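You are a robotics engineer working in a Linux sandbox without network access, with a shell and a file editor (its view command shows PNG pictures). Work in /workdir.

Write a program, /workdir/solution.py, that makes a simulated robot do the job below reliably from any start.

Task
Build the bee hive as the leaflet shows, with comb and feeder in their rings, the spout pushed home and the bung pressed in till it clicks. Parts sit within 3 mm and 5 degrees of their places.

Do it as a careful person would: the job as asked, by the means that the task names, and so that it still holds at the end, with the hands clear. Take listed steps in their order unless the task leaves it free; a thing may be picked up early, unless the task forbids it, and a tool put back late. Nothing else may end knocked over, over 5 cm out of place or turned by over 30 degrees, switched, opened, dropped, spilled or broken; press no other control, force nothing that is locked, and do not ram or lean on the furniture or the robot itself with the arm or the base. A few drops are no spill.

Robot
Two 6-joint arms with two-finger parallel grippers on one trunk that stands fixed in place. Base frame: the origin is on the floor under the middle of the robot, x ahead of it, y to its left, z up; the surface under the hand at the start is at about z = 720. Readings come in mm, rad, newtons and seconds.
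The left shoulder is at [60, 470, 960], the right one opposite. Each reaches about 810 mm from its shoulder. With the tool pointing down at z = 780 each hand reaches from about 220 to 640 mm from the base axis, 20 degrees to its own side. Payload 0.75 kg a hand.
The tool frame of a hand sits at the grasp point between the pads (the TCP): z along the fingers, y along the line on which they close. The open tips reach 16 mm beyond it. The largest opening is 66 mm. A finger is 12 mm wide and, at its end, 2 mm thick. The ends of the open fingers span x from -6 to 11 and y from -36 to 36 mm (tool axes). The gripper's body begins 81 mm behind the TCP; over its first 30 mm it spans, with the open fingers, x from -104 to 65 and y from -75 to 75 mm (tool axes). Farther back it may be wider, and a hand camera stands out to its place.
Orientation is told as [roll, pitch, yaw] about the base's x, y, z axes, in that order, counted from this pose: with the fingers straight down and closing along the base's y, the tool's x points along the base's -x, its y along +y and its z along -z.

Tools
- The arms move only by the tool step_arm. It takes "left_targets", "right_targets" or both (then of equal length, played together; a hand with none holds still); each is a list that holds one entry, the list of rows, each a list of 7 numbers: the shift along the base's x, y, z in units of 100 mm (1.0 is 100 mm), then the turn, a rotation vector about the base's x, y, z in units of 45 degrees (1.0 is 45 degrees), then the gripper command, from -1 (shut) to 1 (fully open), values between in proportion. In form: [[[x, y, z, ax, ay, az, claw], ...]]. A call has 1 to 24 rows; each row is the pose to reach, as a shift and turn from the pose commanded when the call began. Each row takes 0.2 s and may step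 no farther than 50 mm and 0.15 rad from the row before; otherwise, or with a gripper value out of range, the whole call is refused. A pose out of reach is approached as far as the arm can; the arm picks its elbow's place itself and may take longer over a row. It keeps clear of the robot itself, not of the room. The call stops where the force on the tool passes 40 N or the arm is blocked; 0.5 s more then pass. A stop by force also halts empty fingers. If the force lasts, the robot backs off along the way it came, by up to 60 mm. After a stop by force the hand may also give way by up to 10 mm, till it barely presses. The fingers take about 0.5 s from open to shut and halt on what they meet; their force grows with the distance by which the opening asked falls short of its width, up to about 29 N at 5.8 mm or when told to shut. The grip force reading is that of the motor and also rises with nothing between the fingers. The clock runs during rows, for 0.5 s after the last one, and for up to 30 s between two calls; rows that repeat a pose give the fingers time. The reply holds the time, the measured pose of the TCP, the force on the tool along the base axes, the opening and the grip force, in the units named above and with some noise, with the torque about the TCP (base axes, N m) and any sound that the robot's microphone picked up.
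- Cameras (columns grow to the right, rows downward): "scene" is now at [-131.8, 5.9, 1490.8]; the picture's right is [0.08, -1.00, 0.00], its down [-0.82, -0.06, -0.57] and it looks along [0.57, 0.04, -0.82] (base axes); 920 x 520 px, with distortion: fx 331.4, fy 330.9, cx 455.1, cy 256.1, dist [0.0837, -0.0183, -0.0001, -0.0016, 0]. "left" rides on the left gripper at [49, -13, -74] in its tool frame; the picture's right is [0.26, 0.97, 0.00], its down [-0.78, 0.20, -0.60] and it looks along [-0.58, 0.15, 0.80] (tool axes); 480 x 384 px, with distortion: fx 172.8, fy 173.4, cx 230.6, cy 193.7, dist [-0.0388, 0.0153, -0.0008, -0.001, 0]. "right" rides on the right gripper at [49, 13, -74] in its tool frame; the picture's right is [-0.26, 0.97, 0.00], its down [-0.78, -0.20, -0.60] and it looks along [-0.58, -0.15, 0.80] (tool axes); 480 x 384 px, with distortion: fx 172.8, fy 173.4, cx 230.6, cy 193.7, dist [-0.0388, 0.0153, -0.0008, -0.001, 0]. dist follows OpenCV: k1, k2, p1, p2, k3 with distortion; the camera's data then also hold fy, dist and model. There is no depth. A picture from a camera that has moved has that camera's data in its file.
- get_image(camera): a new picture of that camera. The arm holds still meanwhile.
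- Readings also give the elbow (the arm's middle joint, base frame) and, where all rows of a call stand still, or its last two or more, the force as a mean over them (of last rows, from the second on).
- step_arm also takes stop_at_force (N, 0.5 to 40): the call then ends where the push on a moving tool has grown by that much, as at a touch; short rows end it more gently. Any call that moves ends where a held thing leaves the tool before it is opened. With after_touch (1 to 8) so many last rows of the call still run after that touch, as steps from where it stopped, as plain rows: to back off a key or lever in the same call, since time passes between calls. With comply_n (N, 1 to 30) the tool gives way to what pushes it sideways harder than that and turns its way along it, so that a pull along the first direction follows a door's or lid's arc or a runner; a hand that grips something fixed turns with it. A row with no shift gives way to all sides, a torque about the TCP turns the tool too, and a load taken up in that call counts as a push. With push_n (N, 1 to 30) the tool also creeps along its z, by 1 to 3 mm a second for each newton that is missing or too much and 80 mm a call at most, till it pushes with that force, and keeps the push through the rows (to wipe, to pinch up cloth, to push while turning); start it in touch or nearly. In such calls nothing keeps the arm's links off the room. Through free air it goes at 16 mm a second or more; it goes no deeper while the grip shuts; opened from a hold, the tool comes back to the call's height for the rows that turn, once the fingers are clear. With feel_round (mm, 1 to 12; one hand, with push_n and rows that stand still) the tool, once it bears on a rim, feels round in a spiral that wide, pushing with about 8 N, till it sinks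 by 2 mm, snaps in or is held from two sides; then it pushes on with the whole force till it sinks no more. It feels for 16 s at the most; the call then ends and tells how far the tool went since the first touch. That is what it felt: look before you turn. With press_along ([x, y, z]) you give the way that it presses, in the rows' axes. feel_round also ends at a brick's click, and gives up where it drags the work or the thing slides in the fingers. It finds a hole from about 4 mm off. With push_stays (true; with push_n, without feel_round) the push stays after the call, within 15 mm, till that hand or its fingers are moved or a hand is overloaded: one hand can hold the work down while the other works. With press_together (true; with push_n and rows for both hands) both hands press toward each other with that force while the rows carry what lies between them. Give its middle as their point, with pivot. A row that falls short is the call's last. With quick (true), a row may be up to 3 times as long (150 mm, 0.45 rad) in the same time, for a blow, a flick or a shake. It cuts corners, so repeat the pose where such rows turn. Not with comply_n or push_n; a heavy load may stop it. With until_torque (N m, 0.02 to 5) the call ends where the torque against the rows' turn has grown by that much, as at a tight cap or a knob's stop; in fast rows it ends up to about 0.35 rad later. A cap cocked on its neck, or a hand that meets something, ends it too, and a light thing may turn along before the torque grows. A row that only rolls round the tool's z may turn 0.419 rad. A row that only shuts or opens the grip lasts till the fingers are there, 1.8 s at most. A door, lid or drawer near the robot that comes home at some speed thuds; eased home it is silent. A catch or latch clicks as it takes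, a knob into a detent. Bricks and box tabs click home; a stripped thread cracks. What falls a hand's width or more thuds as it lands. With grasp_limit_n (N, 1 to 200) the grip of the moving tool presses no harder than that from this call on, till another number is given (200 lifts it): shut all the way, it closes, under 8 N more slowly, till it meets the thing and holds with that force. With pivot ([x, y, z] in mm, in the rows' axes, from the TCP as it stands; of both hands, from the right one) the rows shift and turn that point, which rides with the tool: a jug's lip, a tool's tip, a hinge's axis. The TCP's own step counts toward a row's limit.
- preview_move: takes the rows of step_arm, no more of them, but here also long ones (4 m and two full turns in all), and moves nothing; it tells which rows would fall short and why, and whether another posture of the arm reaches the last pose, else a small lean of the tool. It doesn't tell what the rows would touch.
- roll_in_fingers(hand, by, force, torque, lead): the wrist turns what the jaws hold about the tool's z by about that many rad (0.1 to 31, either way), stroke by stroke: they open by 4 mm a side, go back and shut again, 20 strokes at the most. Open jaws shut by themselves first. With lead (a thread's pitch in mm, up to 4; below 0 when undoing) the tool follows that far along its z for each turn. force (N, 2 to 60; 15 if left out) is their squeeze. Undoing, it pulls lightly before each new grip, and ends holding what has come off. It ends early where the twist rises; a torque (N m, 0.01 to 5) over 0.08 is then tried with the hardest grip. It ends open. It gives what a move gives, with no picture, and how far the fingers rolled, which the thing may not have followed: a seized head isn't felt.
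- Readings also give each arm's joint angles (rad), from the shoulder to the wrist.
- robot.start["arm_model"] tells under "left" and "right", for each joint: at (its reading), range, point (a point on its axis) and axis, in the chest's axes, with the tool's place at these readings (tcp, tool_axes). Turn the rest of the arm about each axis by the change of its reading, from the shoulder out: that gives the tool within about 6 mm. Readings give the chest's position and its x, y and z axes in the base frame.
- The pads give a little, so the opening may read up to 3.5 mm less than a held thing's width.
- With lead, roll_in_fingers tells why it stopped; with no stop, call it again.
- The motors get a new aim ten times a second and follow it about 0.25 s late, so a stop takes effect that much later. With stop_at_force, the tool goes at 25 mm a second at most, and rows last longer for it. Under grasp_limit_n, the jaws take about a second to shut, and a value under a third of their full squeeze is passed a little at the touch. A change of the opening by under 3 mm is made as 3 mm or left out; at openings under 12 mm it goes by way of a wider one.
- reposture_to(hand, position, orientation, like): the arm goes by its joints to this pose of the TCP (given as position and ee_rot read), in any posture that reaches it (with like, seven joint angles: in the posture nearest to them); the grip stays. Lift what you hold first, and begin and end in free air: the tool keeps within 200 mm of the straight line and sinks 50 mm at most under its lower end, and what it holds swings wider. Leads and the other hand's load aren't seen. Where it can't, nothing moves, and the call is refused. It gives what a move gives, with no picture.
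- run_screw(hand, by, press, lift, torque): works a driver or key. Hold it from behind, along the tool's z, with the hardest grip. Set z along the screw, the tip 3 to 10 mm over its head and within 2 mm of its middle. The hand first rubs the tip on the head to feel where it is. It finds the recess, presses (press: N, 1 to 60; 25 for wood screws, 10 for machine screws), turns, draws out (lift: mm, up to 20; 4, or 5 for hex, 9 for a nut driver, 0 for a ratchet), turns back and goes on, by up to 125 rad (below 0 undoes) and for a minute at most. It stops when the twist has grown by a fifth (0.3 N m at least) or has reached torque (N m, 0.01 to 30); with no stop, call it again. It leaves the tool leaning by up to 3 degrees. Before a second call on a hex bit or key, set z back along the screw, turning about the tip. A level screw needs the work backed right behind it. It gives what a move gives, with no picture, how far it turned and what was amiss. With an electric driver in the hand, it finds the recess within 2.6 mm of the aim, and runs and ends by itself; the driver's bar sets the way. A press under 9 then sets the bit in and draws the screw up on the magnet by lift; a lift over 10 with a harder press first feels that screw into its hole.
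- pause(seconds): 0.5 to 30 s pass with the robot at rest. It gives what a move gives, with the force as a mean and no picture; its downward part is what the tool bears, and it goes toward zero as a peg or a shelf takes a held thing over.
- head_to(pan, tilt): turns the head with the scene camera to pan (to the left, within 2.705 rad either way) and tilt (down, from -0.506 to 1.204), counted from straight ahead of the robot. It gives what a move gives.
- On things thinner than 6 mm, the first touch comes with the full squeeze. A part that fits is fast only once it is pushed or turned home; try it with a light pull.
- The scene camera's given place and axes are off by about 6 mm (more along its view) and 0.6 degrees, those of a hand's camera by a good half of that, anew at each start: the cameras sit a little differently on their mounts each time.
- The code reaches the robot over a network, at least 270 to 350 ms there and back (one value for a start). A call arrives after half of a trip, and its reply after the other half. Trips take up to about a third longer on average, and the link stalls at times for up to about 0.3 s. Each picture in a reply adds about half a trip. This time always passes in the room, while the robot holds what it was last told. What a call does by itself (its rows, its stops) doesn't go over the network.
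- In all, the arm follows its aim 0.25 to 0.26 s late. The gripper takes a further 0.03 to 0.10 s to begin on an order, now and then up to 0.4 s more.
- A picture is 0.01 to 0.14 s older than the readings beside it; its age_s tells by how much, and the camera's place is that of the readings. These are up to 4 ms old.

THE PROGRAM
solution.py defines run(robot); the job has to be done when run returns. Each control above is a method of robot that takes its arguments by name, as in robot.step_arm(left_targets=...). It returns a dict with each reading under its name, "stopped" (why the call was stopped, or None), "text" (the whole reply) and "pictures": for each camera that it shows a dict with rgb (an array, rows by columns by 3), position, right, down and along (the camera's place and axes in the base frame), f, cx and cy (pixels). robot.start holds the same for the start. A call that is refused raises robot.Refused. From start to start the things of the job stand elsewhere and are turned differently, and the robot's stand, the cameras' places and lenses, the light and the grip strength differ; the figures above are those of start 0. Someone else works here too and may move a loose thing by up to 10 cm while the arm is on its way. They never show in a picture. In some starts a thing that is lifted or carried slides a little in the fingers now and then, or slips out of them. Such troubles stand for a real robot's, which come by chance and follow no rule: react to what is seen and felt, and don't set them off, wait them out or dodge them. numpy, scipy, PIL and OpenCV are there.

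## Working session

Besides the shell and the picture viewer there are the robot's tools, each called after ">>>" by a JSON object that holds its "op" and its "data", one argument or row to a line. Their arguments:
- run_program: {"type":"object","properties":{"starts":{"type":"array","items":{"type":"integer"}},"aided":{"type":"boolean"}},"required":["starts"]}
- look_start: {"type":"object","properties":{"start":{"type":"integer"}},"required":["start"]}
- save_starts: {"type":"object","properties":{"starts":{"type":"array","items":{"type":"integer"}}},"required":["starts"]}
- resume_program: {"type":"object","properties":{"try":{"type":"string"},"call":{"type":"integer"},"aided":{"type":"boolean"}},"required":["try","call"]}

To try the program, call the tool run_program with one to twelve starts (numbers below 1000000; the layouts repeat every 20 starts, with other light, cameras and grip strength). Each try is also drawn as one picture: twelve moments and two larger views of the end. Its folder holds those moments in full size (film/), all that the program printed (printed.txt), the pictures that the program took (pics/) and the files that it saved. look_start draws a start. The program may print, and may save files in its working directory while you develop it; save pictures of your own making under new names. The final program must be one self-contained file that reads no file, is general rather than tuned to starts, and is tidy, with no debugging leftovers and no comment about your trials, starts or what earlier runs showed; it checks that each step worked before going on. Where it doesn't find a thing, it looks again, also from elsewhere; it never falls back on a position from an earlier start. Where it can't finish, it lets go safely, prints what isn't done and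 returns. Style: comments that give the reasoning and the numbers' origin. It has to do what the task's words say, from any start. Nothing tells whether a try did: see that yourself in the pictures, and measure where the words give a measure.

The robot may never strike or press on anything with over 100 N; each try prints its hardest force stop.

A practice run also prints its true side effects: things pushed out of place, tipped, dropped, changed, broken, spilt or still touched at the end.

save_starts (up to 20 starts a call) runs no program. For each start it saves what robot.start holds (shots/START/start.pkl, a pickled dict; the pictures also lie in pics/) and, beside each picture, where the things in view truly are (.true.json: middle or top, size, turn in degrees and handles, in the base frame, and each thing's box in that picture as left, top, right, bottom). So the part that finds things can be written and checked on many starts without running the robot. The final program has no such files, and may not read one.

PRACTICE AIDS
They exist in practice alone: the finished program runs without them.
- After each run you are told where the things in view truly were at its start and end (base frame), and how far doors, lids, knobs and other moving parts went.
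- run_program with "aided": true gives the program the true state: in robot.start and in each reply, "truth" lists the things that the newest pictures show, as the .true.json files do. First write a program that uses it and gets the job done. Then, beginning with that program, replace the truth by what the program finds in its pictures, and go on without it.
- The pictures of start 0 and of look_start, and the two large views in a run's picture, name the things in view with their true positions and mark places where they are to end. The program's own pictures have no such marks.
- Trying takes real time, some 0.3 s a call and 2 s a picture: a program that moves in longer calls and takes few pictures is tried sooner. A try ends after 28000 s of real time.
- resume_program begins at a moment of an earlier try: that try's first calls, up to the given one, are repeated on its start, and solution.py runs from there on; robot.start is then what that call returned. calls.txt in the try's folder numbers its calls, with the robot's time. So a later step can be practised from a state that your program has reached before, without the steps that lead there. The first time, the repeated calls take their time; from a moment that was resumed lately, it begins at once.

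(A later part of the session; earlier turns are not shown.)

```bash
cd /workdir/dev; sed -i 's/np.round(x,2) if/np.round(1.0*x,2) if/g' k32.py; python3 k32.py 029_start100:3
```

```text
029_start100:3 comb [557.76 258.65 756.27] axis [ 0.94  0.1  -0.32] hive [408.21  54.48 719.99] -132.11989731854777
   -1.85 left [-0.26 -0.37 -0.89] inf [ 11.94 -37.85 -14.  ] 0.0 1.0
   -1.85 right [-0.26 -0.37 -0.89] inf [ 11.94 -37.85 -14.  ] 0.0 1.0
   -1.85 left [-0.26 -0.37 -0.89] inf [ -5.94  37.85 -14.  ] 0.0 1.0
  reach -2.5 left [-0.2  -0.6  -0.78] 0.28 [ -8.45 -42.12 -24.  ] -2.5 1.0
  reach -2.5 left [-0.2  -0.6  -0.78] 0.33 [ 14.45  42.12 -24.  ] -2.5 1.0
  reach -2.75 left [-0.24 -0.45 -0.86] 0.94 [ 14.45  42.12 -24.  ] -2.75 1.0
```

```bash
cd /workdir/dev; cat k36.py; ./sb.sh 029_start108 30; ./n.sh 029_start108 | grep -n -A40 "INJECT bung" | cut -c1-140 | head -60
```

```text
"""all candidates of look_for: k36.py run:n:name ..."""
from lib import *
last={}
f0=Sight.fit
def fit(s,*a):
    r=f0(s,*a); last['met']=max(last.get('met',0),r[3]); return r
Sight.fit=fit
t0=World.track
def trk(w,p,name,*a):
    last.clear(); ok=t0(w,p,name,*a); c=apply(w.pose(name),SHAPES[name].centre)
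    print('     ',ok,'met %.2f sc %.2f tilt %d off %d'%(last['met'],w.score(p,name),np.degrees(np.arccos(np.clip(w.pose(name)[2,2],-1,1))),norm(c-TR['centre'])),c.round()); return ok
World.track=trk
for a in sys.argv[1:]:
    run,n,name=a.split(':'); n=int(n); R=Run(run); e=[e for e in R.tracks if e['n']==n and e['name']==name][0]
    st=[s for s in R.log if s['kind']=='state' and s['n']<=n][-1]; j=Job.__new__(Job); j.__dict__.update(pickle.loads(st['state'])); j.world=w=R.world(e); j.fallen=set()
    TR=[t for c in R.log if c['kind']=='call' and c['n']==n for t in c['rep']['truth'] if name in t['name']][0]
    print(a,'true tilt',round(TR['tilt']),TR['centre']); j.look_for(R.pic(n),name,[(w.pose(name)[:3,3],130)])
029_start108: [92] INJECT comb 5;[144] INJECT blue frame 5;[209] INJECT spout 9;[287] INJECT green frame 5;[371] the second yellow frame slips from the fingers;[424] INJECT feeder 5;[553] INJECT bung 7;[595] the bung is nowhere to be seen;[617] the bung is nowhere to be seen;[648] the bung is nowhere to be seen;[672] the bung is nowhere to be seen;[708] the bung is nowhere to be seen;
329:[553] INJECT bung 7
330-[553] SETBACK the right arm injected drop
331-[554]   to_go bung [ -25.3 -138.6   38.9]
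332-[555] grip right (14.0,) 13.90 0.10
333-[560] === step 11 ('bung',) t=1423 cpu=239
334-[562]   search right bung [(0.33, [340.0, -218.0, 724.0], 1), (0.32, [326.0, -225.0, 738.0], 0)]
335-[562]   track right bung FAIL met 0.32 sc 0.29 sh 1.00 chi -1
336-[564]   search right bung [(0.3, [329.0, -218.0, 724.0], 1), (0.3, [329.0, -218.0, 724.0], 1)]
337-[564]   track right bung FAIL met 0.27 sc 0.30 sh 1.00 chi -1
338-[564]   track right bung FAIL met 0.29 sc 0.29 sh 1.00 chi -1
339-[564]   track right bung FAIL met 0.25 sc 0.25 sh 1.00 chi -1
340-[564]   track right bung FAIL met 0.30 sc 0.01 sh 0.29 chi -1
341-[567]   search right bung [(0.27, [342.0, -215.0, 724.0], 1), (0.27, [342.0, -215.0, 724.0], 1)]
342-[567]   track right bung FAIL met 0.29 sc 0.29 sh 1.00 chi -1
343-[567]   track right bung FAIL met 0.26 sc 0.30 sh 1.00 chi -1
344-[567]   track right bung FAIL met 0.34 sc 0.32 sh 1.00 chi -1
345-[567]   track right bung FAIL met 0.30 sc 0.29 sh 1.00 chi -1
346-[567]   track right bung FAIL met 0.17 sc 0.08 sh 1.00 chi -1
347-[567]   track right bung FAIL met 0.18 sc 0.10 sh 1.00 chi -1
348-[567]   track right bung FAIL met 0.22 sc 0.11 sh 1.00 chi -1
349-[567]   track right bung FAIL met 0.18 sc 0.10 sh 1.00 chi -1
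350-[567]   track right bung FAIL met 0.19 sc 0.08 sh 1.00 chi -1
351-[567]   track right bung FAIL met 0.18 sc 0.07 sh 1.00 chi -1
352-[567]   track right bung FAIL met 0.18 sc 0.09 sh 1.00 chi -1
353-[567]   track right bung FAIL met 0.20 sc 0.11 sh 1.00 chi -1
354-[567]   track right bung FAIL met 0.20 sc 0.09 sh 1.00 chi -1
355-[567]   track right bung FAIL met 0.19 sc 0.08 sh 1.00 chi -1
356-[571]   search left bung [(0.32, [325.0, -201.0, 724.0], 1), (0.31, [331.0, -206.0, 724.0], 1)]
357-[571]   track left bung FAIL met 0.31 sc 0.38 sh 1.00 chi -1
358-[571]   track left bung FAIL met 0.25 sc 0.30 sh 1.00 chi -1
359-[571]   track left bung FAIL met 0.25 sc 0.31 sh 1.00 chi -1
360-[571]   track left bung FAIL met 0.16 sc 0.03 sh 1.00 chi -1
361-[571]   track left bung FAIL met 0.15 sc 0.03 sh 1.00 chi -1
362-[571]   track left bung FAIL met 0.16 sc 0.02 sh 1.00 chi -1
363-[571]   track left bung FAIL met 0.15 sc 0.03 sh 1.00 chi -1
364-[571]   track left bung FAIL met 0.12 sc 0.05 sh 1.00 chi -1
365-[571]   track left bung FAIL met 0.19 sc 0.04 sh 1.00 chi -1
366-[571]   track left bung FAIL met 0.15 sc 0.03 sh 1.00 chi -1
367-[571]   track left bung FAIL met 0.18 sc 0.02 sh 1.00 chi -1
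368-[571]   track left bung FAIL met 0.16 sc 0.02 sh 1.00 chi -1
369-[571]   track left bung FAIL met 0.14 sc 0.01 sh 1.00 chi -1
```

```bash
cd /workdir/dev; cat > t.py <<'E'
from ed import *
sub('g_job.py','''        for T, lean in itertools.product(poses, [0, 10] if handled and not shape.round else [0]):
''','''        for T, lean in itertools.product(poses, (0, 10) if handled else (0,)):
''')
sub('g_job.py','''            world.loosen(name, spread((0, 0, lean), (lean, lean, 0)))
''','''            world.loosen(name, lean ** 2 * (spread(0.3, (1.5, 1.5, 0), shift(*shape.centre)) if shape.round
                                            else spread((0, 0, 1), (1, 1, 0))))
''')
E
python3 t.py; python3 k36.py 029_start108:562:bung 029_start108:564:bung 029_start108:571:bung; python3 rq.py 029_start108 562:bung 564:bung 567:bung 571:bung
```

```text
029_start108:562:bung true tilt 63 [336.0, -214.0, 733.0]
      True met 0.32 sc 0.33 tilt 0 off 2 [ 338. -215.  734.]
      True met 0.34 sc 0.28 tilt 8 off 1 [ 337. -214.  731.]
      True met 0.32 sc 0.32 tilt 88 off 1 [ 336. -215.  734.]
      True met 0.32 sc 0.31 tilt 88 off 2 [ 337. -215.  735.]
      False met 0.33 sc 0.33 tilt 90 off 2 [ 334. -214.  734.]
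      False met 0.29 sc 0.33 tilt 90 off 2 [ 334. -214.  734.]
      True met 0.32 sc 0.34 tilt 0 off 2 [ 338. -215.  734.]
      True met 0.35 sc 0.28 tilt 9 off 2 [ 337. -214.  731.]
      False met 0.00 sc 0.00 tilt 0 off 260 [ 419. -105.  955.]
      False met 0.00 sc 0.00 tilt 0 off 260 [ 419. -105.  955.]
      False met 0.00 sc 0.00 tilt 30 off 262 [ 419. -105.  957.]
      False met 0.00 sc 0.00 tilt 30 off 262 [ 419. -105.  957.]
      False met 0.00 sc 0.00 tilt 29 off 262 [ 419. -105.  957.]
      False met 0.00 sc 0.00 tilt 29 off 262 [ 419. -105.  957.]
      False met 0.00 sc 0.00 tilt 29 off 262 [ 419. -105.  957.]
      False met 0.00 sc 0.00 tilt 29 off 262 [ 419. -105.  957.]
      False met 0.00 sc 0.00 tilt 29 off 262 [ 419. -106.  957.]
      False met 0.00 sc 0.00 tilt 29 off 262 [ 419. -106.  957.]
      False met 0.00 sc 0.00 tilt 29 off 262 [ 419. -106.  957.]
      False met 0.00 sc 0.00 tilt 29 off 262 [ 419. -106.  957.]
      False met 0.00 sc 0.00 tilt 29 off 262 [ 419. -106.  957.]
      False met 0.00 sc 0.00 tilt 29 off 262 [ 419. -106.  957.]
      False met 0.00 sc 0.00 tilt 30 off 262 [ 419. -105.  957.]
      False met 0.00 sc 0.00 tilt 30 off 262 [ 419. -105.  957.]
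      False met 0.00 sc 0.00 tilt 30 off 262 [ 419. -105.  957.]
      False met 0.00 sc 0.00 tilt 30 off 262 [ 419. -105.  957.]
      False met 0.00 sc 0.00 tilt 30 off 262 [ 419. -105.  957.]
      False met 0.00 sc 0.00 tilt 30 off 262 [ 419. -105.  957.]
029_start108:564:bung true tilt 63 [336.0, -214.0, 733.0]
      False met 0.28 sc 0.28 tilt 0 off 6 [ 330. -217.  734.]
      True met 0.44 sc 0.33 tilt 31 off 2 [ 338. -215.  731.]
      False met 0.29 sc 0.28 tilt 0 off 5 [ 331. -217.  734.]
      True met 0.43 sc 0.33 tilt 31 off 2 [ 338. -214.  731.]
      False met 0.27 sc 0.27 tilt 90 off 2 [ 337. -216.  734.]
      False met 0.27 sc 0.27 tilt 90 off 2 [ 337. -216.  734.]
      True met 0.40 sc 0.37 tilt 77 off 2 [ 338. -214.  733.]
      True met 0.40 sc 0.42 tilt 67 off 2 [ 338. -214.  732.]
      False met 0.00 sc 0.00 tilt 0 off 260 [ 419. -105.  955.]
      False met 0.00 sc 0.00 tilt 0 off 260 [ 419. -105.  955.]
      False met 0.00 sc 0.00 tilt 30 off 262 [ 419. -105.  957.]
      False met 0.00 sc 0.00 tilt 30 off 262 [ 419. -105.  957.]
      False met 0.00 sc 0.00 tilt 29 off 262 [ 419. -105.  957.]
      False met 0.00 sc 0.00 tilt 29 off 262 [ 419. -105.  957.]
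      False met 0.00 sc 0.00 tilt 29 off 262 [ 419. -105.  957.]
      False met 0.00 sc 0.00 tilt 29 off 262 [ 419. -105.  957.]
      False met 0.00 sc 0.00 tilt 29 off 262 [ 419. -106.  957.]
      False met 0.00 sc 0.00 tilt 29 off 262 [ 419. -106.  957.]
      False met 0.00 sc 0.00 tilt 29 off 262 [ 419. -106.  957.]
      False met 0.35 sc 0.00 tilt 29 off 262 [ 419. -106.  957.]
      False met 0.31 sc 0.00 tilt 29 off 262 [ 419. -106.  957.]
      False met 0.27 sc 0.00 tilt 29 off 262 [ 419. -106.  957.]
      False met 0.00 sc 0.00 tilt 30 off 262 [ 419. -105.  957.]
      False met 0.00 sc 0.00 tilt 30 off 262 [ 419. -105.  957.]
      False met 0.00 sc 0.00 tilt 30 off 262 [ 419. -105.  957.]
      False met 0.00 sc 0.00 tilt 30 off 262 [ 419. -105.  957.]
      False met 0.00 sc 0.00 tilt 30 off 262 [ 419. -105.  957.]
      False met 0.00 sc 0.00 tilt 30 off 262 [ 419. -105.  957.]
029_start108:571:bung true tilt 63 [336.0, -214.0, 733.0]
      True met 0.33 sc 0.34 tilt 0 off 15 [ 325. -203.  734.]
      True met 0.59 sc 0.46 tilt 31 off 8 [ 329. -210.  731.]
      True met 0.31 sc 0.34 tilt 0 off 15 [ 325. -203.  734.]
      True met 0.61 sc 0.46 tilt 30 off 9 [ 329. -208.  732.]
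      False met 0.25 sc 0.29 tilt 179 off 10 [ 328. -207.  734.]
      False met 0.24 sc 0.29 tilt 179 off 10 [ 328. -207.  734.]
      False met 0.25 sc 0.29 tilt 179 off 10 [ 328. -208.  734.]
      False met 0.25 sc 0.29 tilt 179 off 10 [ 328. -208.  734.]
      False met 0.17 sc 0.00 tilt 0 off 260 [ 419. -105.  955.]
      False met 0.23 sc 0.00 tilt 0 off 260 [ 419. -105.  955.]
      False met 0.15 sc 0.00 tilt 30 off 262 [ 419. -105.  957.]
      False met 0.33 sc 0.00 tilt 30 off 262 [ 419. -105.  957.]
      False met 0.16 sc 0.00 tilt 29 off 262 [ 419. -105.  957.]
      False met 0.16 sc 0.00 tilt 29 off 262 [ 419. -105.  957.]
      False met 0.15 sc 0.00 tilt 29 off 262 [ 419. -106.  957.]
      False met 0.12 sc 0.00 tilt 29 off 262 [ 419. -106.  957.]
      False met 0.12 sc 0.00 tilt 29 off 262 [ 419. -106.  957.]
      False met 0.16 sc 0.00 tilt 29 off 262 [ 419. -106.  957.]
      False met 0.19 sc 0.00 tilt 29 off 262 [ 419. -106.  957.]
      False met 0.16 sc 0.00 tilt 29 off 262 [ 419. -106.  957.]
      False met 0.15 sc 0.00 tilt 29 off 262 [ 419. -106.  957.]
      False met 0.18 sc 0.00 tilt 29 off 262 [ 419. -106.  957.]
      False met 0.18 sc 0.00 tilt 30 off 262 [ 419. -105.  957.]
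      False met 0.16 sc 0.00 tilt 30 off 262 [ 419. -105.  957.]
      False met 0.15 sc 0.00 tilt 30 off 262 [ 419. -105.  957.]
      False met 0.18 sc 0.00 tilt 30 off 262 [ 419. -105.  957.]
      False met 0.14 sc 0.00 tilt 30 off 262 [ 419. -105.  957.]
      False met 0.14 sc 0.00 tilt 30 off 262 [ 419. -105.  957.]
```

View /workdir/dev/v.png

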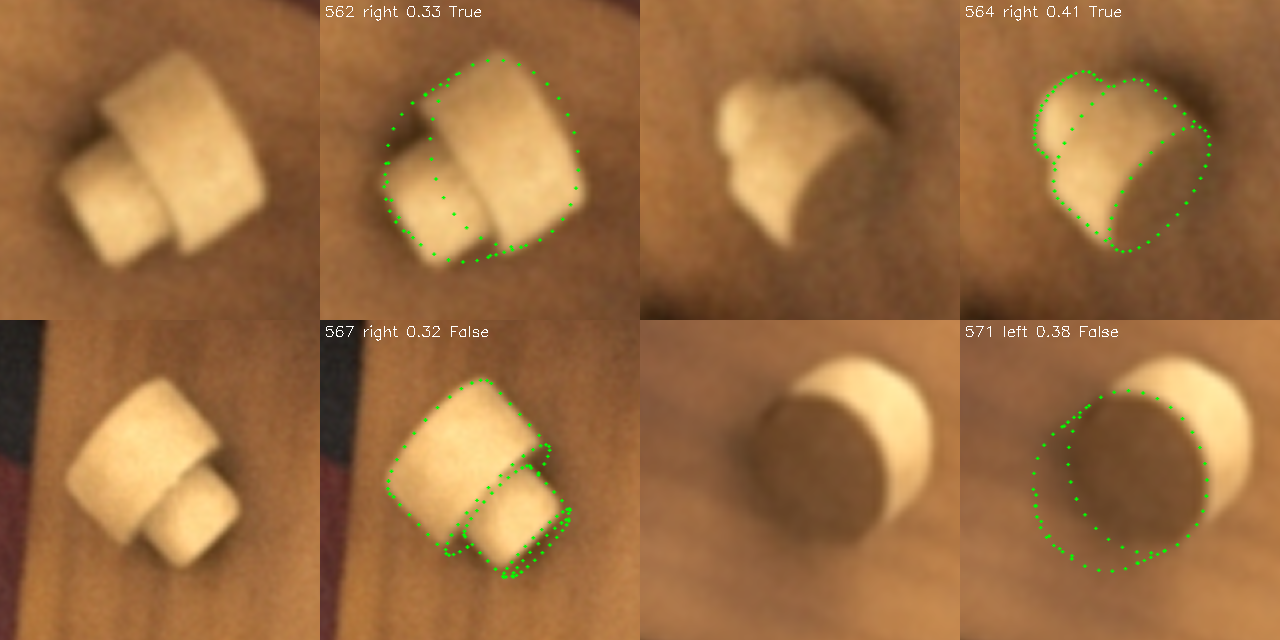

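```bash
cd /workdir/dev; cat > t.py <<'E'
from ed import *
sub('b_shapes.py','extra=(), slant=0, usually','extra=(), slants=(0,), usually')
sub('b_shapes.py','its axis dipping by the slant.','its axis dipping by one of the slants.')
sub('b_shapes.py','''    tipped = turn(Y, -90 - slant) @ shift(0, 0, -(foot + top) / 2)
    rests = [np.eye(4), shift(0, 0, -apply(tipped, np.vstack(edges)[:, :3])[:, 2].min()) @ tipped,
             shift(0, 0, foot + top) @ turn(Y, 180)]
''','''    tipped = [turn(Y, -90 - slant) @ shift(0, 0, -(foot + top) / 2) for slant in slants]
    rests = [np.eye(4), *(shift(0, 0, -apply(T, np.vstack(edges)[:, :3])[:, 2].min()) @ T for T in tipped),
             shift(0, 0, foot + top) @ turn(Y, 180)]
''')
sub('b_shapes.py','slant=18,','slants=[18],')
sub('b_shapes.py','slant=-4)','slants=[-4])')
sub('b_shapes.py','''    'bung': round_shape('cork', [(7.6, 0, 9, 1.2), (9, 1.2, 9, BUNG_SHANK), (13.9, BUNG_SHANK, 13.9, BUNG_H - 0.5)]),''','''    # The bung lies on its head's side, or on its head's rim and its shank's tip.
    'bung': round_shape('cork', [(7.6, 0, 9, 1.2), (9, 1.2, 9, BUNG_SHANK), (13.9, BUNG_SHANK, 13.9, BUNG_H - 0.5)],
                        slants=[0, -26]),''')
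E
python3 t.py; python3 k36.py 029_start108:562:bung 029_start108:564:bung 029_start108:567:bung 029_start108:571:bung | grep -v "off 2[0-9][0-9]"
```

```text
029_start108:562:bung true tilt 63 [336.0, -214.0, 733.0]
      True met 0.41 sc 0.35 tilt 63 off 2 [ 338. -214.  734.]
      True met 0.41 sc 0.35 tilt 63 off 2 [ 338. -214.  734.]
      True met 0.40 sc 0.35 tilt 63 off 2 [ 338. -214.  734.]
      True met 0.41 sc 0.35 tilt 63 off 2 [ 338. -214.  734.]
      True met 0.32 sc 0.33 tilt 0 off 2 [ 338. -215.  734.]
      True met 0.34 sc 0.28 tilt 8 off 1 [ 337. -214.  731.]
      True met 0.32 sc 0.32 tilt 88 off 1 [ 336. -215.  734.]
      True met 0.32 sc 0.31 tilt 88 off 2 [ 337. -215.  735.]
029_start108:564:bung true tilt 63 [336.0, -214.0, 733.0]
      True met 0.47 sc 0.38 tilt 63 off 1 [ 337. -214.  734.]
      True met 0.47 sc 0.38 tilt 63 off 1 [ 337. -214.  734.]
      True met 0.47 sc 0.39 tilt 63 off 1 [ 337. -214.  734.]
      True met 0.48 sc 0.38 tilt 63 off 1 [ 336. -214.  734.]
      False met 0.28 sc 0.28 tilt 0 off 6 [ 330. -217.  734.]
      True met 0.44 sc 0.33 tilt 31 off 2 [ 338. -215.  731.]
      False met 0.29 sc 0.28 tilt 0 off 5 [ 331. -217.  734.]
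      True met 0.43 sc 0.33 tilt 31 off 2 [ 338. -214.  731.]
029_start108:567:bung true tilt 63 [336.0, -214.0, 733.0]
      True met 0.40 sc 0.42 tilt 63 off 2 [ 338. -214.  734.]
      True met 0.39 sc 0.42 tilt 63 off 2 [ 338. -214.  734.]
      True met 0.39 sc 0.42 tilt 63 off 2 [ 338. -214.  734.]
      True met 0.41 sc 0.39 tilt 57 off 2 [ 338. -214.  735.]
      False met 0.28 sc 0.29 tilt 0 off 3 [ 340. -214.  734.]
      True met 0.35 sc 0.28 tilt 4 off 3 [ 338. -213.  731.]
      False met 0.26 sc 0.29 tilt 0 off 4 [ 340. -214.  734.]
      True met 0.35 sc 0.28 tilt 5 off 3 [ 338. -213.  730.]
029_start108:571:bung true tilt 63 [336.0, -214.0, 733.0]
      True met 0.46 sc 0.40 tilt 64 off 1 [ 337. -214.  734.]
      True met 0.57 sc 0.49 tilt 34 off 7 [ 332. -213.  727.]
      True met 0.46 sc 0.40 tilt 64 off 1 [ 337. -214.  734.]
      True met 0.58 sc 0.48 tilt 34 off 7 [ 332. -212.  727.]
      True met 0.33 sc 0.34 tilt 0 off 15 [ 325. -203.  734.]
      True met 0.59 sc 0.46 tilt 31 off 8 [ 329. -210.  731.]
      True met 0.31 sc 0.34 tilt 0 off 15 [ 325. -203.  734.]
      True met 0.61 sc 0.46 tilt 30 off 9 [ 329. -208.  732.]
```

```bash
cd /workdir/dev; cat > t.py <<'E'
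from ed import *
sub('g_job.py','''        for T, lean in itertools.product(poses, (0, 10) if handled else (0,)):
''','''        for T, lean in itertools.product(poses, [0, 10] if handled and not shape.round else [0]):
''')
sub('g_job.py','''            world.loosen(name, lean ** 2 * (spread(0.3, (1.5, 1.5, 0), shift(*shape.centre)) if shape.round
                                            else spread((0, 0, 1), (1, 1, 0))))
''','''            world.loosen(name, spread((0, 0, lean), (lean, lean, 0)))
''')
sub('g_job.py','''                finds.append((world.score(picture, name) - 0.05 * (toppled or lean > 0), world.__dict__, toppled))''','''                unlikely = lean > 0 or (toppled and not handled)
                finds.append((world.score(picture, name) - 0.05 * unlikely, world.__dict__, toppled))''')
sub('e_world.py','''        others, finds = Solids(self.groups((name, *BOARDS))), []
''','''        others, finds = Solids(self.groups((name, *BOARDS))), []
        points = np.vstack([SHAPES[name].skin, SHAPES[name].body.centre])
''')
sub('e_world.py',"others.distance(apply(T, SHAPES[name].skin)).min() > -6","others.distance(apply(T, points)).min() > -6")
E
python3 t.py; ./n.sh 029_start110 279 312 all | cut -c1-140 | head -50; python3 t3.py 029_start110 280 300 green | tail -3; sed -n 60,196p ../src/c_vision.py
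```

```text
[279] INJECT green frame 10
[279] SETBACK the left arm injected drop
[280]   to_go green frame [41.8  4.9 57.4]
[281] grip left (14.0,) 13.90 0.10
[285] === step 6 ('green frame',) t=759 cpu=141
[287]   track left green frame FAIL met 0.20 sc 0.05 sh 0.60 chi -1
[287]   search left green frame [(0.12, [467.0, -11.0, 811.0], 1), (0.1, [419.0, -8.0, 811.0], 1)]
[290]   track right green frame FAIL met 0.15 sc 0.07 sh 0.46 chi -1
[290]   search right green frame [(0.13, [433.0, -31.0, 811.0], 1), (0.12, [367.0, -13.0, 811.0], 1)]
[294]   search left green frame [(0.05, [539.0, 353.0, 724.0], 1), (0.05, [345.0, 233.0, 724.0], 1)]
[296]   search left green frame [(0.2, [404.0, 13.0, 811.0], 1), (0.16, [386.0, 7.0, 811.0], 1)]
[296]   track left green frame FAIL met 0.23 sc 0.22 sh 0.68 chi -1
[296]   track left green frame FAIL met 0.24 sc 0.18 sh 0.71 chi -1
[299]   search right green frame [(0.54, [382.0, -435.0, 733.0], 1), (0.53, [382.0, -435.0, 733.0], 1)]
[299]   track right green frame ok met 0.58 sc 0.71 sh 0.62 chi 6 r [-0.4  2.2 -1.4] [0.9 2.  0.3]
[299]   track right green frame ok met 0.58 sc 0.69 sh 0.64 chi 0 r [-0.6  2.1 -1. ] [0.9 2.2 0.3]
[299]   track right green frame ok met 0.57 sc 0.74 sh 0.61 chi 5 r [ 0.1 -2.5 -1.9] [-0.7 -1.4  1.2]
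[299]   track right green frame ok met 0.66 sc 0.65 sh 0.43 chi 1 r [-3.6 -2.5 -6.6] [0.6 3.3 0.7]
[299]   track right green frame ok met 0.32 sc 0.42 sh 0.59 chi 3 r [ 1.4  2.9 -3.8] [ 5.8 -1.8 -0.8]
[299]   track right green frame ok met 0.31 sc 0.52 sh 0.64 chi 8 r [  5.1  -0.  -20.9] [21.2 -4.   0.9]
[299]   track right green frame ok met 0.32 sc 0.42 sh 0.59 chi 8 r [ 1.4 18.2 -6.6] [ 3.3 -1.5  1.5]
[299]   track right green frame ok met 0.53 sc 0.66 sh 0.66 chi 17 r [  3.   -6.4 -45.3] [-0.7 -2.9  1.3]
[301]   track right green frame ok met 0.61 sc 0.64 sh 0.82 chi 7 r [ 2.2 -0.5 -2.2] [-0.5 -2.7 -0.1]
[301]   miss green frame [259.6 324.1 -83.6] 52.13
[301] plan green frame right 0.42 G [54.  4. 34.] z [-0.   -0.17 -0.98] goal [ 383. -436.  725.]
[301] plan green frame right 0.42 G [54.  4. 34.] z [-0.   -0.17 -0.98] goal [ 383. -436.  725.]
[301] plan green frame right 0.08 G [-54.   4.  34.] z [-0.   -0.17 -0.98] goal [416. -22. 806.]
[303]   track right green frame ok met 0.59 sc 0.68 sh 0.55 chi 0 r [ 0.7  0.2 -0.3] [-0.   0.1 -0.1]
[304]   settle right True [ 0.9 -0.6 -0.9]
[306]   settle right True [-0.4  0.8 -0.9]
[307] grip right (0, 200) 17.40 33.30
[310]   track left blue frame ok met 0.36 sc 0.09 sh 0.93 chi 8 r [7.  2.1 0.2] [-0.2 -0.5  0.1]
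[310]   track left floor ok met 0.47 sc 0.05 sh 0.37 chi 6 r [-0.5 -0.  -2.6] [-0.9  0.   0.2]
280 pause ['seconds'] [([503, 31, 788], -145, 61)] L [425.2, 49.4, 899.7] R [457.9, -133.6, 904.2] 747.6 
286 step_arm ['left_targets'] [([501, 27, 788], -145, 58)] L [445.7, 31.7, 845.0] R [276.9, -474.7, 1074.8] 765.4 
288 step_arm ['left_targets'] [([499, 31, 788], -146, 58)] L [280.0, 464.0, 1075.2] R [276.0, -474.6, 1074.6] 779.6 
        return np.degrees(np.arctan2(b, a)), np.hypot(a, b), brightness

    def prepare(self):
        """One map of 0 to 1 for each edge direction, then one for each colour."""
        log = cv2.GaussianBlur(np.log(self.rgb + 12), (0, 0), 0.9)
        gx, gy = cv2.Sobel(log, -1, 1, 0) / 8, cv2.Sobel(log, -1, 0, 1) / 8
        xx, xy, yy = (gx * gx).sum(2), (gx * gy).sum(2), (gy * gy).sum(2)
        maps = []
        for a in np.arange(DIRECTIONS) * np.pi / DIRECTIONS:
            c, s = float(np.cos(a)), float(np.sin(a))
            across = np.maximum(xx * c * c + 2 * xy * c * s + yy * s * s, 0)
            edge = np.maximum(np.sqrt(across) - 1.5 * np.sqrt(np.abs(xx + yy - across)), 0)
            maps.append(cv2.GaussianBlur(edge / (edge + 0.05), (0, 0), 0.9))
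        shades = self.shades()
        for mean, scatter in COLOURS.values():
            off = sum(((shade - m) / s) ** 2 for shade, m, s in zip(shades, mean, scatter))
            maps.append(1 / (1 + (off / 6) ** 2))
        self.maps = np.pad(np.array(maps), ((0, 0), (BORDER, BORDER), (BORDER, BORDER)))

    def edge_offsets(self, uv, normal, reach):
        """How far along each normal the likeliest edge lies, and its weight."""
        steps = np.arange(-reach - 1, reach + 1.01, 0.5)
        across = uv[:, None] + steps[:, None] * normal[:, None]
        along = (normal[:, ::-1] * (1, -1))[:, None]
        profile = sum(self.sample(across + k * along) for k in (-1, 0, 1)) / 3
        slope, steps = norm(profile[:, 2:] - profile[:, :-2]), steps[2:-2]
        before, middle, after = slope[:, :-2], slope[:, 1:-1], slope[:, 2:]
        peaks = (middle >= before) & (middle > after) & (middle > 3)    # 3: the grain
        merit = peaks * np.sqrt(middle) * np.exp(-(steps / reach) ** 2)
        best = np.arange(len(uv)), merit.argmax(1)
        a, b, c = before[best], middle[best], after[best]
        offset = steps[best[1]] + 0.25 * (a - c) / np.minimum(a - 2 * b + c, -1e-6)
        return np.where(peaks[best], offset, 0), peaks[best] * b / (b + 8)


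class Sight:
    """One shape in one picture. Poses are the part's, in the camera's frame."""

    def __init__(self, picture, shape, blockers):
        self.picture, self.shape, self.blockers = picture, shape, blockers

    def shows(self, T, points):
        seen = apply(T, points)
        return self.picture.within(self.picture.pixels(seen)) & ~self.blockers.hide(seen, 0 * Z)

    def edges(self, T):
        """The edges in view, and their share of those that the part turns to us."""
        rows = self.shape.outline(inv(T)[:3, 3])
        shown = self.shows(T, rows[:, :3])
        return rows[shown], shown.mean() if len(rows) else 0

    def project(self, T, rows):
        uv = self.picture.pixels(apply(T, rows[:, :3]))
        along = unit(self.picture.pixels(apply(T, rows[:, :3] + 0.2 * rows[:, 3:])) - uv)
        return uv, along[:, ::-1] * (-1, 1)

    def evidence(self, T, reach):
        """Mean edge and colour evidence for all shifts of up to reach px."""
        shape, picture = self.shape, self.picture
        windows = sliding_window_view(picture.maps, (2 * reach + 1,) * 2, (1, 2))

        def mean(channel, uv, weight):
            u, v = (np.round(uv).astype(int) + BORDER - reach).T
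            return np.tensordot(np.float32(weight / weight.sum()), windows[channel, v, u], 1)

        rows, share = self.edges(T)
        uv, normal = self.project(T, rows)
        direction = np.round(np.arctan2(normal[:, 1], normal[:, 0]) / np.pi * DIRECTIONS)
        direction = direction.astype(int) % DIRECTIONS
        # A round part's outline has to be there all round, or any corner would pass for it.
        u, v = (uv - picture.pixels(apply(T, shape.centre))).T
        sectors = [np.arctan2(v, u) // (np.pi / 4) == k for k in range(-4, 4)] if shape.round else [direction >= 0]
        edge = geometric_mean([mean(direction[these], uv[these], np.ones(these.sum())) if these.sum() > 1
                               else np.full(windows.shape[-2:], HIDDEN) for these in sectors], reach)
        # A few edges would match anything, so over half hidden counts against a pose.
        edge *= min(1, 2 * share)
        eye, points = inv(T)[:3, 3], shape.spots[:, :3]
        facing = (unit(eye - points) * shape.spots[:, 3:]).sum(1) - 0.15
        shown = (facing > 0) & self.shows(T, points) & ~shape.body.hide(points, eye)
        # Likewise each colour that should show has to be there.
        groups = [(index, shown & (shape.spot_colours == index)) for index in np.unique(shape.spot_colours)]
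        return edge, geometric_mean([mean(DIRECTIONS + index, picture.pixels(apply(T, points[these])), facing[these])
                                     for index, these in groups if facing[these].sum() > 1], reach)

    def match(self, T, reach):
        """The best shift of the pose across the picture, as (score, pose)."""
        edge, colour = self.evidence(T, reach)
        score = edge * (0.1 + colour)
        v, u = np.unravel_index(score.argmax(), score.shape)
        centre = apply(T, self.shape.centre)
        there = self.picture.ray(self.picture.pixels(centre) + (u - reach, v - reach))
        return score[v, u], pose(aligning(centre, there)) @ T

    def support(self, T):
        """Edges that are found speak for a pose, edges that are missing against it."""
        return (self.evidence(T, 1)[0].max() - 0.25) * len(self.edges(T)[0])

    def hunt(self, T, doubt, reach):
        """The likeliest few poses within the doubt: random tries, ever closer round the best."""
        root, rng = np.linalg.cholesky(doubt), np.random.default_rng(0)
        centre, best = self.shape.centre, [T]
        for scale, reach in ((1, reach), (0.8, min(reach, 10)), (0.5, 5), (0.3, 3))[:2 + 2 * (reach > 8)]:
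            tries = list(best)
            for seed in itertools.islice(itertools.cycle(best), 28):
                U = seed @ nudge(scale * root @ rng.standard_normal(6))
                tries.append(pose(aligning(apply(U, centre), apply(seed, centre))) @ U)
            best = [U for _, U in sorted((self.match(U, reach) for U in tries), key=first)[-4:]]
        return best

    def fit(self, T, doubt, reaches=(4, 3, 2, 1.5, 1.5)):
        """Fits the edges, starting at T; doubt is the covariance that ties the fit to T.

        Gives the pose, the information that the edges alone hold about a twist
        of it (matrix and vector), and the share of the edges that were met.
        """
        start, tie = T, np.linalg.inv(doubt)
        for reach in reaches:
            rows, _ = self.edges(T)
            if len(rows) < 12:
                return T, np.zeros((6, 6)), np.zeros(6), 0
            points = rows[:, :3]
            uv, normal = self.project(T, rows)
            offset, strength = self.picture.edge_offsets(uv, normal, reach)
            slope = np.stack([((self.picture.pixels(apply(T, points + 0.1 * e)) - uv) * normal).sum(1)
                              for e in np.eye(3)], 1) / 0.1
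            J = np.c_[slope, np.cross(points, slope)]
            J[:, 5] *= not self.shape.round
            back, x = twist(inv(T) @ start), np.zeros(6)
            for _ in range(4):
                # Neighbouring points err alike: all count as 30 points of 0.3 px.
                met = strength / (1 + ((offset - J @ x) / (0.35 * reach)) ** 2) ** 2
                weighted = J.T * met * min(1, 30 / len(rows)) / 0.3 ** 2
                x = np.linalg.solve(weighted @ J + tie, weighted @ offset + tie @ back)
            T = T @ nudge(x)
        return T, weighted @ J, weighted @ (offset - J @ x), met.mean()
```

```bash
cd /workdir/dev; cat > t.py <<'E'
from lib import *
R=Run('029_start110'); name='green frame'
for n in (287,290,294,296):
    e=[e for e in R.tracks if e['n']>=n and e['name']==name][0]; w=R.world(e); p=R.pic(n)
    if e['n']!=n: continue
    sh=SHAPES[name]; sh.yaws=range(0,360,10); t=time.time(); res=[]
    for tilt in (30,50,70):
        for tw in (0,):
            rest=turn(X,tilt)@shift(0,HALF,0)@turn(Z,tw)
            r=w.scan(p,name,rest,724,[(w.pose('floor')[:3,3],200)],under=['floor','blue frame'])
            res+=[(round(float(s),2),tilt,apply(T,sh.centre).round(),T[:3,2]) for s,T in r[:2]]
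    print(n,round(time.time()-t),'s'); [print('  ',x) for x in sorted(res,key=first)[::-1][:3]]
cv2.imwrite('v.png',np.hstack([R.pic(n).rgb[:,:,::-1] for n in (287,290,296)]).astype(np.uint8))
E
python3 t.py
```

```text
287 15 s
   (0.19, 50, array([507.,  24., 790.]), array([ 0.32, -0.69,  0.64]))
   (0.18, 70, array([492.,  57., 792.]), array([ 0.32, -0.88,  0.34]))
   (0.17, 70, array([478.,  49., 792.]), array([0.83, 0.43, 0.34]))
290 18 s
   (0.39, 50, array([510.,  43., 790.]), array([0.63, 0.44, 0.64]))
   (0.38, 50, array([510.,  44., 790.]), array([0.63, 0.44, 0.64]))
   (0.37, 70, array([481.,  13., 792.]), array([0.77, 0.54, 0.34]))
296 4 s
   (0.2, 70, array([495.,  35., 792.]), array([0.77, 0.54, 0.34]))
   (0.16, 50, array([494.,  31., 790.]), array([0.63, 0.44, 0.64]))
   (0.15, 30, array([501.,   7., 779.]), array([-0.32,  0.38,  0.87]))
```

View /workdir/dev/v.png

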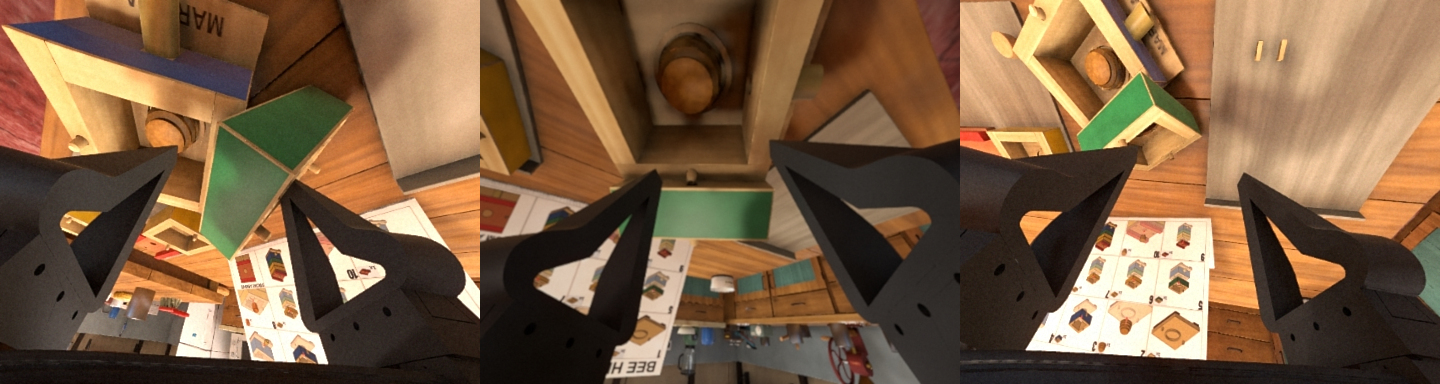

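```bash
cd /workdir/dev; cat > t.py <<'E'
from ed import *
sub('e_world.py',"yaws = range(0, 360, 20) if lying(rest) else shape.yaws","yaws = shape.yaws if abs(rest[2, 2]) > 0.99 else range(0, 360, 20 if shape.round else 10)")
span('e_world.py','    def search(',None,'''    def search(self, picture, name, circles=(), fallen=False):
        """Like scan(), on the table. A fallen part may rest in any way, and on other parts.

        A flat one that slid off the hive may be on edge beside it.
        """
        shape, table = SHAPES[name], TABLE_Z + (name not in BOARDS) * BOARD_H / 2
        if not fallen:
            return self.scan(picture, name, shape.rests[0], table, circles)
        hive = [part for part in self.parts() if part == 'floor' or self.parent[part] not in (None, *SIDES)]
        places = [(table, circles)]
        for other in set(self.parts()) - {name}:
            point = self.pose(other)[:3, 3]
            places += [(point[2] + level, [*circles, (point, 80)], hive if other in hive else [other])
                       for level in SHAPES[other].levels]
        others, points = Solids(self.groups((name, *BOARDS))), np.vstack([shape.skin, shape.body.centre])

        def finds(rests, places, overlap):
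            found = []
            for rest, place in itertools.product(rests, places):
                found += [(score, T) for score, T in self.scan(picture, name, rest, *place)
                          if score > FOUND and others.distance(apply(T, points)).min() > -overlap][:2]
            return sorted(found, key=first, reverse=True)

        found = finds(shape.rests, places, 6)
        if shape.round or name == 'floor' or (found and found[0][0] > 1.5 * FOUND):
            return found
        on_edge = [turn(X, tilt) @ shift(0, HALF, 0) @ turn(Z, angle)
                   for tilt in (30, 50, 70, 90) for angle in (0, 90)[:1 + (name == 'lid')]]
        return found[:2] + finds(on_edge, [(table, [*circles, (self.pose('floor')[:3, 3], 200)], hive)], np.inf)


''')
sub('g_job.py',"FOUND = 0.2     # the least search score that is worth a closer look\n","")
sub('e_world.py',"GOOD_FIT = 0.38","FOUND = 0.2         # the least search score that is worth a closer look\nGOOD_FIT = 0.38")
sub('g_job.py',"""                toppled = world.rest(name) is not shape.rests[0]
""","""                toppled = world.rest(name) is not shape.rests[0] or (not shape.round and T[2, 2] < 0.9)
""")
sub('g_job.py',"# round parts that may have toppled","# parts that may have toppled")
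sub('g_job.py',"""        A round part may have toppled, and one that was dropped may lean on something.
        Such a pose has to fit a little better than the usual one.
""","""        A round part may have toppled even untouched, and a flat one that was dropped may
        lean on something. Such a pose has to fit a little better than the usual one.
""")
E
python3 t.py; sed -i "s/if name in t\['name'\]\]/if name.split()[0] in t['name']]/; s/TR=\[t for c in R.log if c\['kind'\]=='call' and c\['n'\]==n for t in c\['rep'\]\['truth'\]/TR=[t for c in R.log if c['kind']=='call' and c['n']<=n for t in c['rep'].get('truth') or []/; s/in t\['name'\]\]\[0\]/in t['name']][-1]/" k36.py; time python3 k36.py "029_start110:287:green frame" "029_start110:290:green frame" "029_start110:296:green frame" "029_start110:299:green frame"
```

```text
029_start110:287:green frame true tilt 58 [501.0, 27.0, 788.0]
029_start110:290:green frame true tilt 58 [499.0, 31.0, 788.0]
      True met 0.75 sc 0.40 tilt 54 off 5 [503.  34. 791.]
      True met 0.76 sc 0.39 tilt 56 off 3 [500.  33. 791.]
      True met 0.75 sc 0.40 tilt 54 off 6 [503.  34. 791.]
      True met 0.76 sc 0.38 tilt 56 off 9 [505.  38. 788.]
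      True met 0.76 sc 0.39 tilt 63 off 10 [491.  25. 791.]
      True met 0.76 sc 0.43 tilt 59 off 5 [495.  28. 791.]
      False met 0.23 sc 0.30 tilt 29 off 98 [425. -33. 779.]
      False met 0.16 sc 0.30 tilt 29 off 98 [425. -33. 779.]
029_start110:296:green frame true tilt 58 [499.0, 31.0, 788.0]
      False met 0.23 sc 0.20 tilt 0 off 109 [404.  13. 839.]
      False met 0.24 sc 0.20 tilt 0 off 109 [404.  13. 839.]
      False met 0.27 sc 0.21 tilt 29 off 123 [379.   4. 779.]
      False met 0.26 sc 0.21 tilt 29 off 123 [379.   4. 779.]
      False met 0.26 sc 0.22 tilt 50 off 104 [396.   9. 790.]
      False met 0.30 sc 0.22 tilt 50 off 104 [396.   9. 790.]
029_start110:299:green frame true tilt 58 [499.0, 31.0, 788.0]
      True met 0.32 sc 0.42 tilt 5 off 466 [ 379. -420.  797.]
      True met 0.31 sc 0.52 tilt 21 off 476 [ 381. -430.  778.]
      True met 0.33 sc 0.42 tilt 5 off 466 [ 379. -420.  797.]
      True met 0.53 sc 0.64 tilt 3 off 481 [ 383. -436.  757.]
real	1m16.213s
user	1m19.909s
sys	0m0.184s
```

```bash
cd /workdir/dev; cat > t.py <<'E'
from ed import *
sub('e_world.py','''            point = self.pose(other)[:3, 3]
            places += [(point[2] + level, [*circles, (point, 80)], hive if other in hive else [other])
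                       for level in SHAPES[other].levels]
''','''            # The frames look alike from above. One that still shows well has no other lying on it.
            if shape.round or other in hive or self.score(picture, other) < 1.5 * FOUND:
                point = self.pose(other)[:3, 3]
                places += [(point[2] + level, [*circles, (point, 80)], hive if other in hive else [other])
                           for level in SHAPES[other].levels]
''')
span('g_job.py','''        goals = [goal for poses in self.free_places(name)''','    def free_hands(','''        goals = [goal for poses in self.free_places(name) for T in poses for goal in alike(name, T)]
        for goal in [source] + goals if source[2, 3] < TABLE_Z + FLOOR_H else goals + [source]:
            with contextlib.suppress(NoWay):
                return self.set_down(side, name, goal)
        self.sink(side)
        self.drop(name)
        self.grip(side, min(world.opening[side] + 14, FULL_OPENING))
        self.lift(side, 40)

''')
sub('g_job.py','''        """Sets a held part down where it came from, but rather on the table than on the hive."""''','''        """Sets a held part down where it came from, but rather on the table than on the hive.

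        If no place is in reach, it is set on whatever lies below.
        """''')
sub('g_job.py','''        self.lift(side, 40)
        with contextlib.suppress(NoWay):
            self.park(other_side(side))
''','''        with contextlib.suppress(NoWay):
            self.lift(side, 40)
            self.park(other_side(side))
''')
sub('f_rig.py','''    def settle(self''','''    def sink(self, side):
        """Lowers the hand straight down till it or its load is about to touch something."""
        T, obstacles, load = self.world.pose(side), self.obstacles(side), self.load(side)
        path = (inverse(side, shift(0, 0, -depth) @ T) for depth in range(0, 500, 4))
        path = itertools.takewhile(lambda q: q is not None and self.clearance(side, [q], obstacles, load=load) > 0, path)
        self.drive(side, [self.world.joints(side), *path], free=False, hold=1)

    def settle(self''')
E
python3 t.py; time python3 k36.py "029_start110:299:green frame"; bash mock.sh | tail -24
```

```text
029_start110:299:green frame true tilt 58 [499.0, 31.0, 788.0]
      True met 0.32 sc 0.42 tilt 5 off 466 [ 379. -420.  797.]
      True met 0.31 sc 0.52 tilt 21 off 476 [ 381. -430.  778.]
      True met 0.33 sc 0.42 tilt 5 off 466 [ 379. -420.  797.]
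      True met 0.53 sc 0.64 tilt 3 off 481 [ 383. -436.  757.]
0 cpu 27 sim 547 calls 197 pics 102 fee:l0 flo:l10 com:l0 blu:l10 spo:l10 spo:l10 back 0.92 blu:l10 gre:l0 yel:r30 yel:r30 fee:l10 lid:r30 bun:r30 lid:l20
1 cpu 32 sim 539 calls 203 pics 105 bun:r0 flo:r20 com:l20 blu:l0 spo:l10 spo:l10 back 0.92 blu:r10 gre:l20 yel:r10 yel:r0 fee:r40 fee:r20 lid:r10 bun:r10 lid:r20
2 cpu 16 sim 498 calls 183 pics 99 flo:r10 com:l20 blu:l0 spo:l10 spo:l10 back 0.98 blu:r10 gre:l20 yel:r10 yel:r10 fee:r30 lid:r10 bun:r20 lid:r20
3 cpu 18 sim 528 calls 195 pics 102 bun:r0 flo:r20 com:l10 blu:l10 spo:l10 spo:l10 back 0.98 blu:r10 gre:l20 yel:r10 yel:r0 fee:r10 lid:r20 bun:r20 lid:r20
4 cpu 20 sim 541 calls 204 pics 105 fee:r0 bun:r0 flo:r0 com:l20 blu:l0 spo:l10 spo:l10 back 0.83 blu:r0 gre:l20 yel:r0 yel:r10 fee:r0 lid:r0 bun:r0 lid:r10
5 cpu 16 sim 517 calls 184 pics 99 flo:l10 com:l10 blu:l0 spo:l10 spo:l10 back 0.93 blu:l10 gre:l0 yel:r20 yel:r20 fee:r30 lid:r30 bun:r30 lid:l20
6 cpu 17 sim 532 calls 196 pics 102 bun:r0 flo:r20 com:l20 blu:l0 spo:l10 spo:l10 back 0.96 blu:r10 gre:l20 yel:r10 yel:r0 fee:r10 lid:r10 bun:r10 lid:r20
7 cpu 16 sim 519 calls 189 pics 101 flo:r20 flo:r10 com:l20 blu:l20 spo:l10 spo:l10 back 0.98 blu:r10 gre:l20 yel:r10 yel:r0 fee:r10 lid:r10 bun:r20 lid:r20
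8 cpu 22 sim 585 calls 213 pics 105 bun:r0 flo:r10 com:l30 blu:l30 spo:l10 spo:l10 back 0.88 blu:r0 gre:l30 yel:r0 yel:r0 fee:r40 fee:r20 lid:r10 bun:r10 lid:r10
9 cpu 17 sim 553 calls 202 pics 104 fee:r0 flo:l40 flo:r10 com:l20 blu:l0 spo:l10 spo:l10 back 0.98 blu:l10 gre:l20 yel:r0 yel:r0 fee:r20 lid:r20 bun:r20 lid:r20
10 cpu 31 sim 553 calls 204 pics 104 fee:r0 flo:r20 flo:r10 com:l20 blu:l0 spo:l10 spo:l10 back 0.98 blu:r10 gre:l0 yel:r10 yel:r10 fee:r10 lid:r10 bun:r20 lid:r20
11 cpu 24 sim 527 calls 194 pics 102 fee:r0 flo:r30 com:l20 blu:l20 spo:l10 spo:l10 back 0.98 blu:r10 gre:l20 yel:r10 yel:r0 fee:r10 lid:r20 bun:r40 lid:r20
12 cpu 17 sim 538 calls 197 pics 102 fee:r0 flo:r30 com:l40 blu:l30 spo:l10 spo:l10 back 0.89 blu:r0 gre:l30 yel:r0 yel:r0 fee:r0 lid:r0 bun:r10 lid:r10
13 cpu 18 sim 531 calls 194 pics 102 bun:r0 flo:r0 com:l40 blu:l40 spo:l10 spo:l15 back 0.81 blu:r0 gre:l40 yel:r0 yel:r0 fee:r0 lid:r0 bun:r0 lid:r0
14 cpu 18 sim 594 calls 216 pics 108 fee:l0 bun:r30 flo:l30 com:l10 blu:l0 spo:l10 spo:l10 back 1.12 blu:l10 gre:l20 yel:r30 yel:r30 fee:l20 lid:r0 lid:r40 bun:r40 lid:l30
15 cpu 17 sim 520 calls 192 pics 102 bun:r0 flo:r10 com:l20 blu:l0 spo:l10 spo:l10 back 0.98 blu:r10 gre:l20 yel:r10 yel:r10 fee:r10 lid:r10 bun:r10 lid:r20
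16 cpu 17 sim 535 calls 190 pics 100 flo:l20 com:l0 blu:l0 spo:l10 spo:l10 back 1.12 blu:l10 gre:l0 yel:r30 yel:r30 fee:r30 lid:r50 bun:l30 lid:l10
17 cpu 19 sim 528 calls 194 pics 102 bun:r0 flo:r10 com:l30 blu:l30 spo:l10 spo:l10 back 0.90 blu:r0 gre:l30 yel:r0 yel:r10 fee:r30 lid:r0 bun:r0 lid:r10
18 cpu 16 sim 529 calls 192 pics 99 flo:r0 com:l40 blu:l40 spo:l10 spo:l15 back 0.81 blu:r0 gre:r20 yel:r0 yel:r10 fee:r10 lid:r0 bun:r20 lid:r0
19 cpu 20 sim 584 calls 217 pics 107 fee:r0 bun:r30 flo:r30 flo:r10 com:l20 blu:l0 spo:l10 spo:l10 back 0.98 blu:r10 gre:l20 yel:r10 yel:r10 fee:r10 lid:r10 bun:r20 lid:r20
real	0m4.574s
user	0m5.130s
sys	0m0.117s
```

```bash
cd /workdir/dev; cat > t.py <<'E'
from ed import *
sub('e_world.py','def score(self, picture, name):','def score(self, picture, name, reach=1):')
sub('e_world.py','return sight.match(T, 1)[0] * (','return sight.match(T, reach)[0] * (')
sub('e_world.py','self.score(picture, other) < 1.5 * FOUND','self.score(picture, other, 6) < 1.5 * FOUND')
from lib import *
R=Run('029_start110'); name='green frame'
e=[e for e in R.tracks if e['n']==299 and e['name']==name][0]; w=R.world(e); p=R.pic(299); w.forget(name)
for o in w.parts(): print(o,w.pose(o)[:3,3],[round(float(w.score(p,o,r)),2) for r in (1,3,6,10)])
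E
python3 t.py; time python3 k36.py "029_start110:299:green frame"
```

```text
lid [ 573.75 -388.44  728.05] [0.73, 0.73, 0.73, 0.73]
blue frame [416.27 -22.41 746.28] [0.15, 0.16, 0.16, 0.16]
first yellow frame [ 567.55 -228.7   728.02] [0.28, 0.28, 0.28, 0.28]
second yellow frame [ 382.98 -435.49  728.02] [0.66, 0.66, 0.66, 0.66]
floor [415.63 -22.64 720.02] [0.03, 0.03, 0.03, 0.03]
first board [486.32 274.52 720.  ] [0.0, 0.0, 0.0, 0.0]
second board [ 496.11 -312.09  720.  ] [0.61, 0.61, 0.61, 0.61]
comb [415.71 -23.64 746.07] [0.0, 0.0, 0.0, 0.0]
feeder [ 433.32 -227.72  727.99] [0.0, 0.01, 0.01, 0.01]
spout [390.09  16.06 768.52] [0.0, 0.0, 0.0, 0.0]
bung [ 385.21 -182.78  727.99] [0.36, 0.38, 0.38, 0.38]
029_start110:299:green frame true tilt 58 [499.0, 31.0, 788.0]
      True met 0.32 sc 0.42 tilt 5 off 466 [ 379. -420.  797.]
      True met 0.31 sc 0.52 tilt 21 off 476 [ 381. -430.  778.]
      True met 0.33 sc 0.42 tilt 5 off 466 [ 379. -420.  797.]
      True met 0.53 sc 0.64 tilt 3 off 481 [ 383. -436.  757.]
real	0m2.707s
user	0m3.270s
sys	0m0.048s
```

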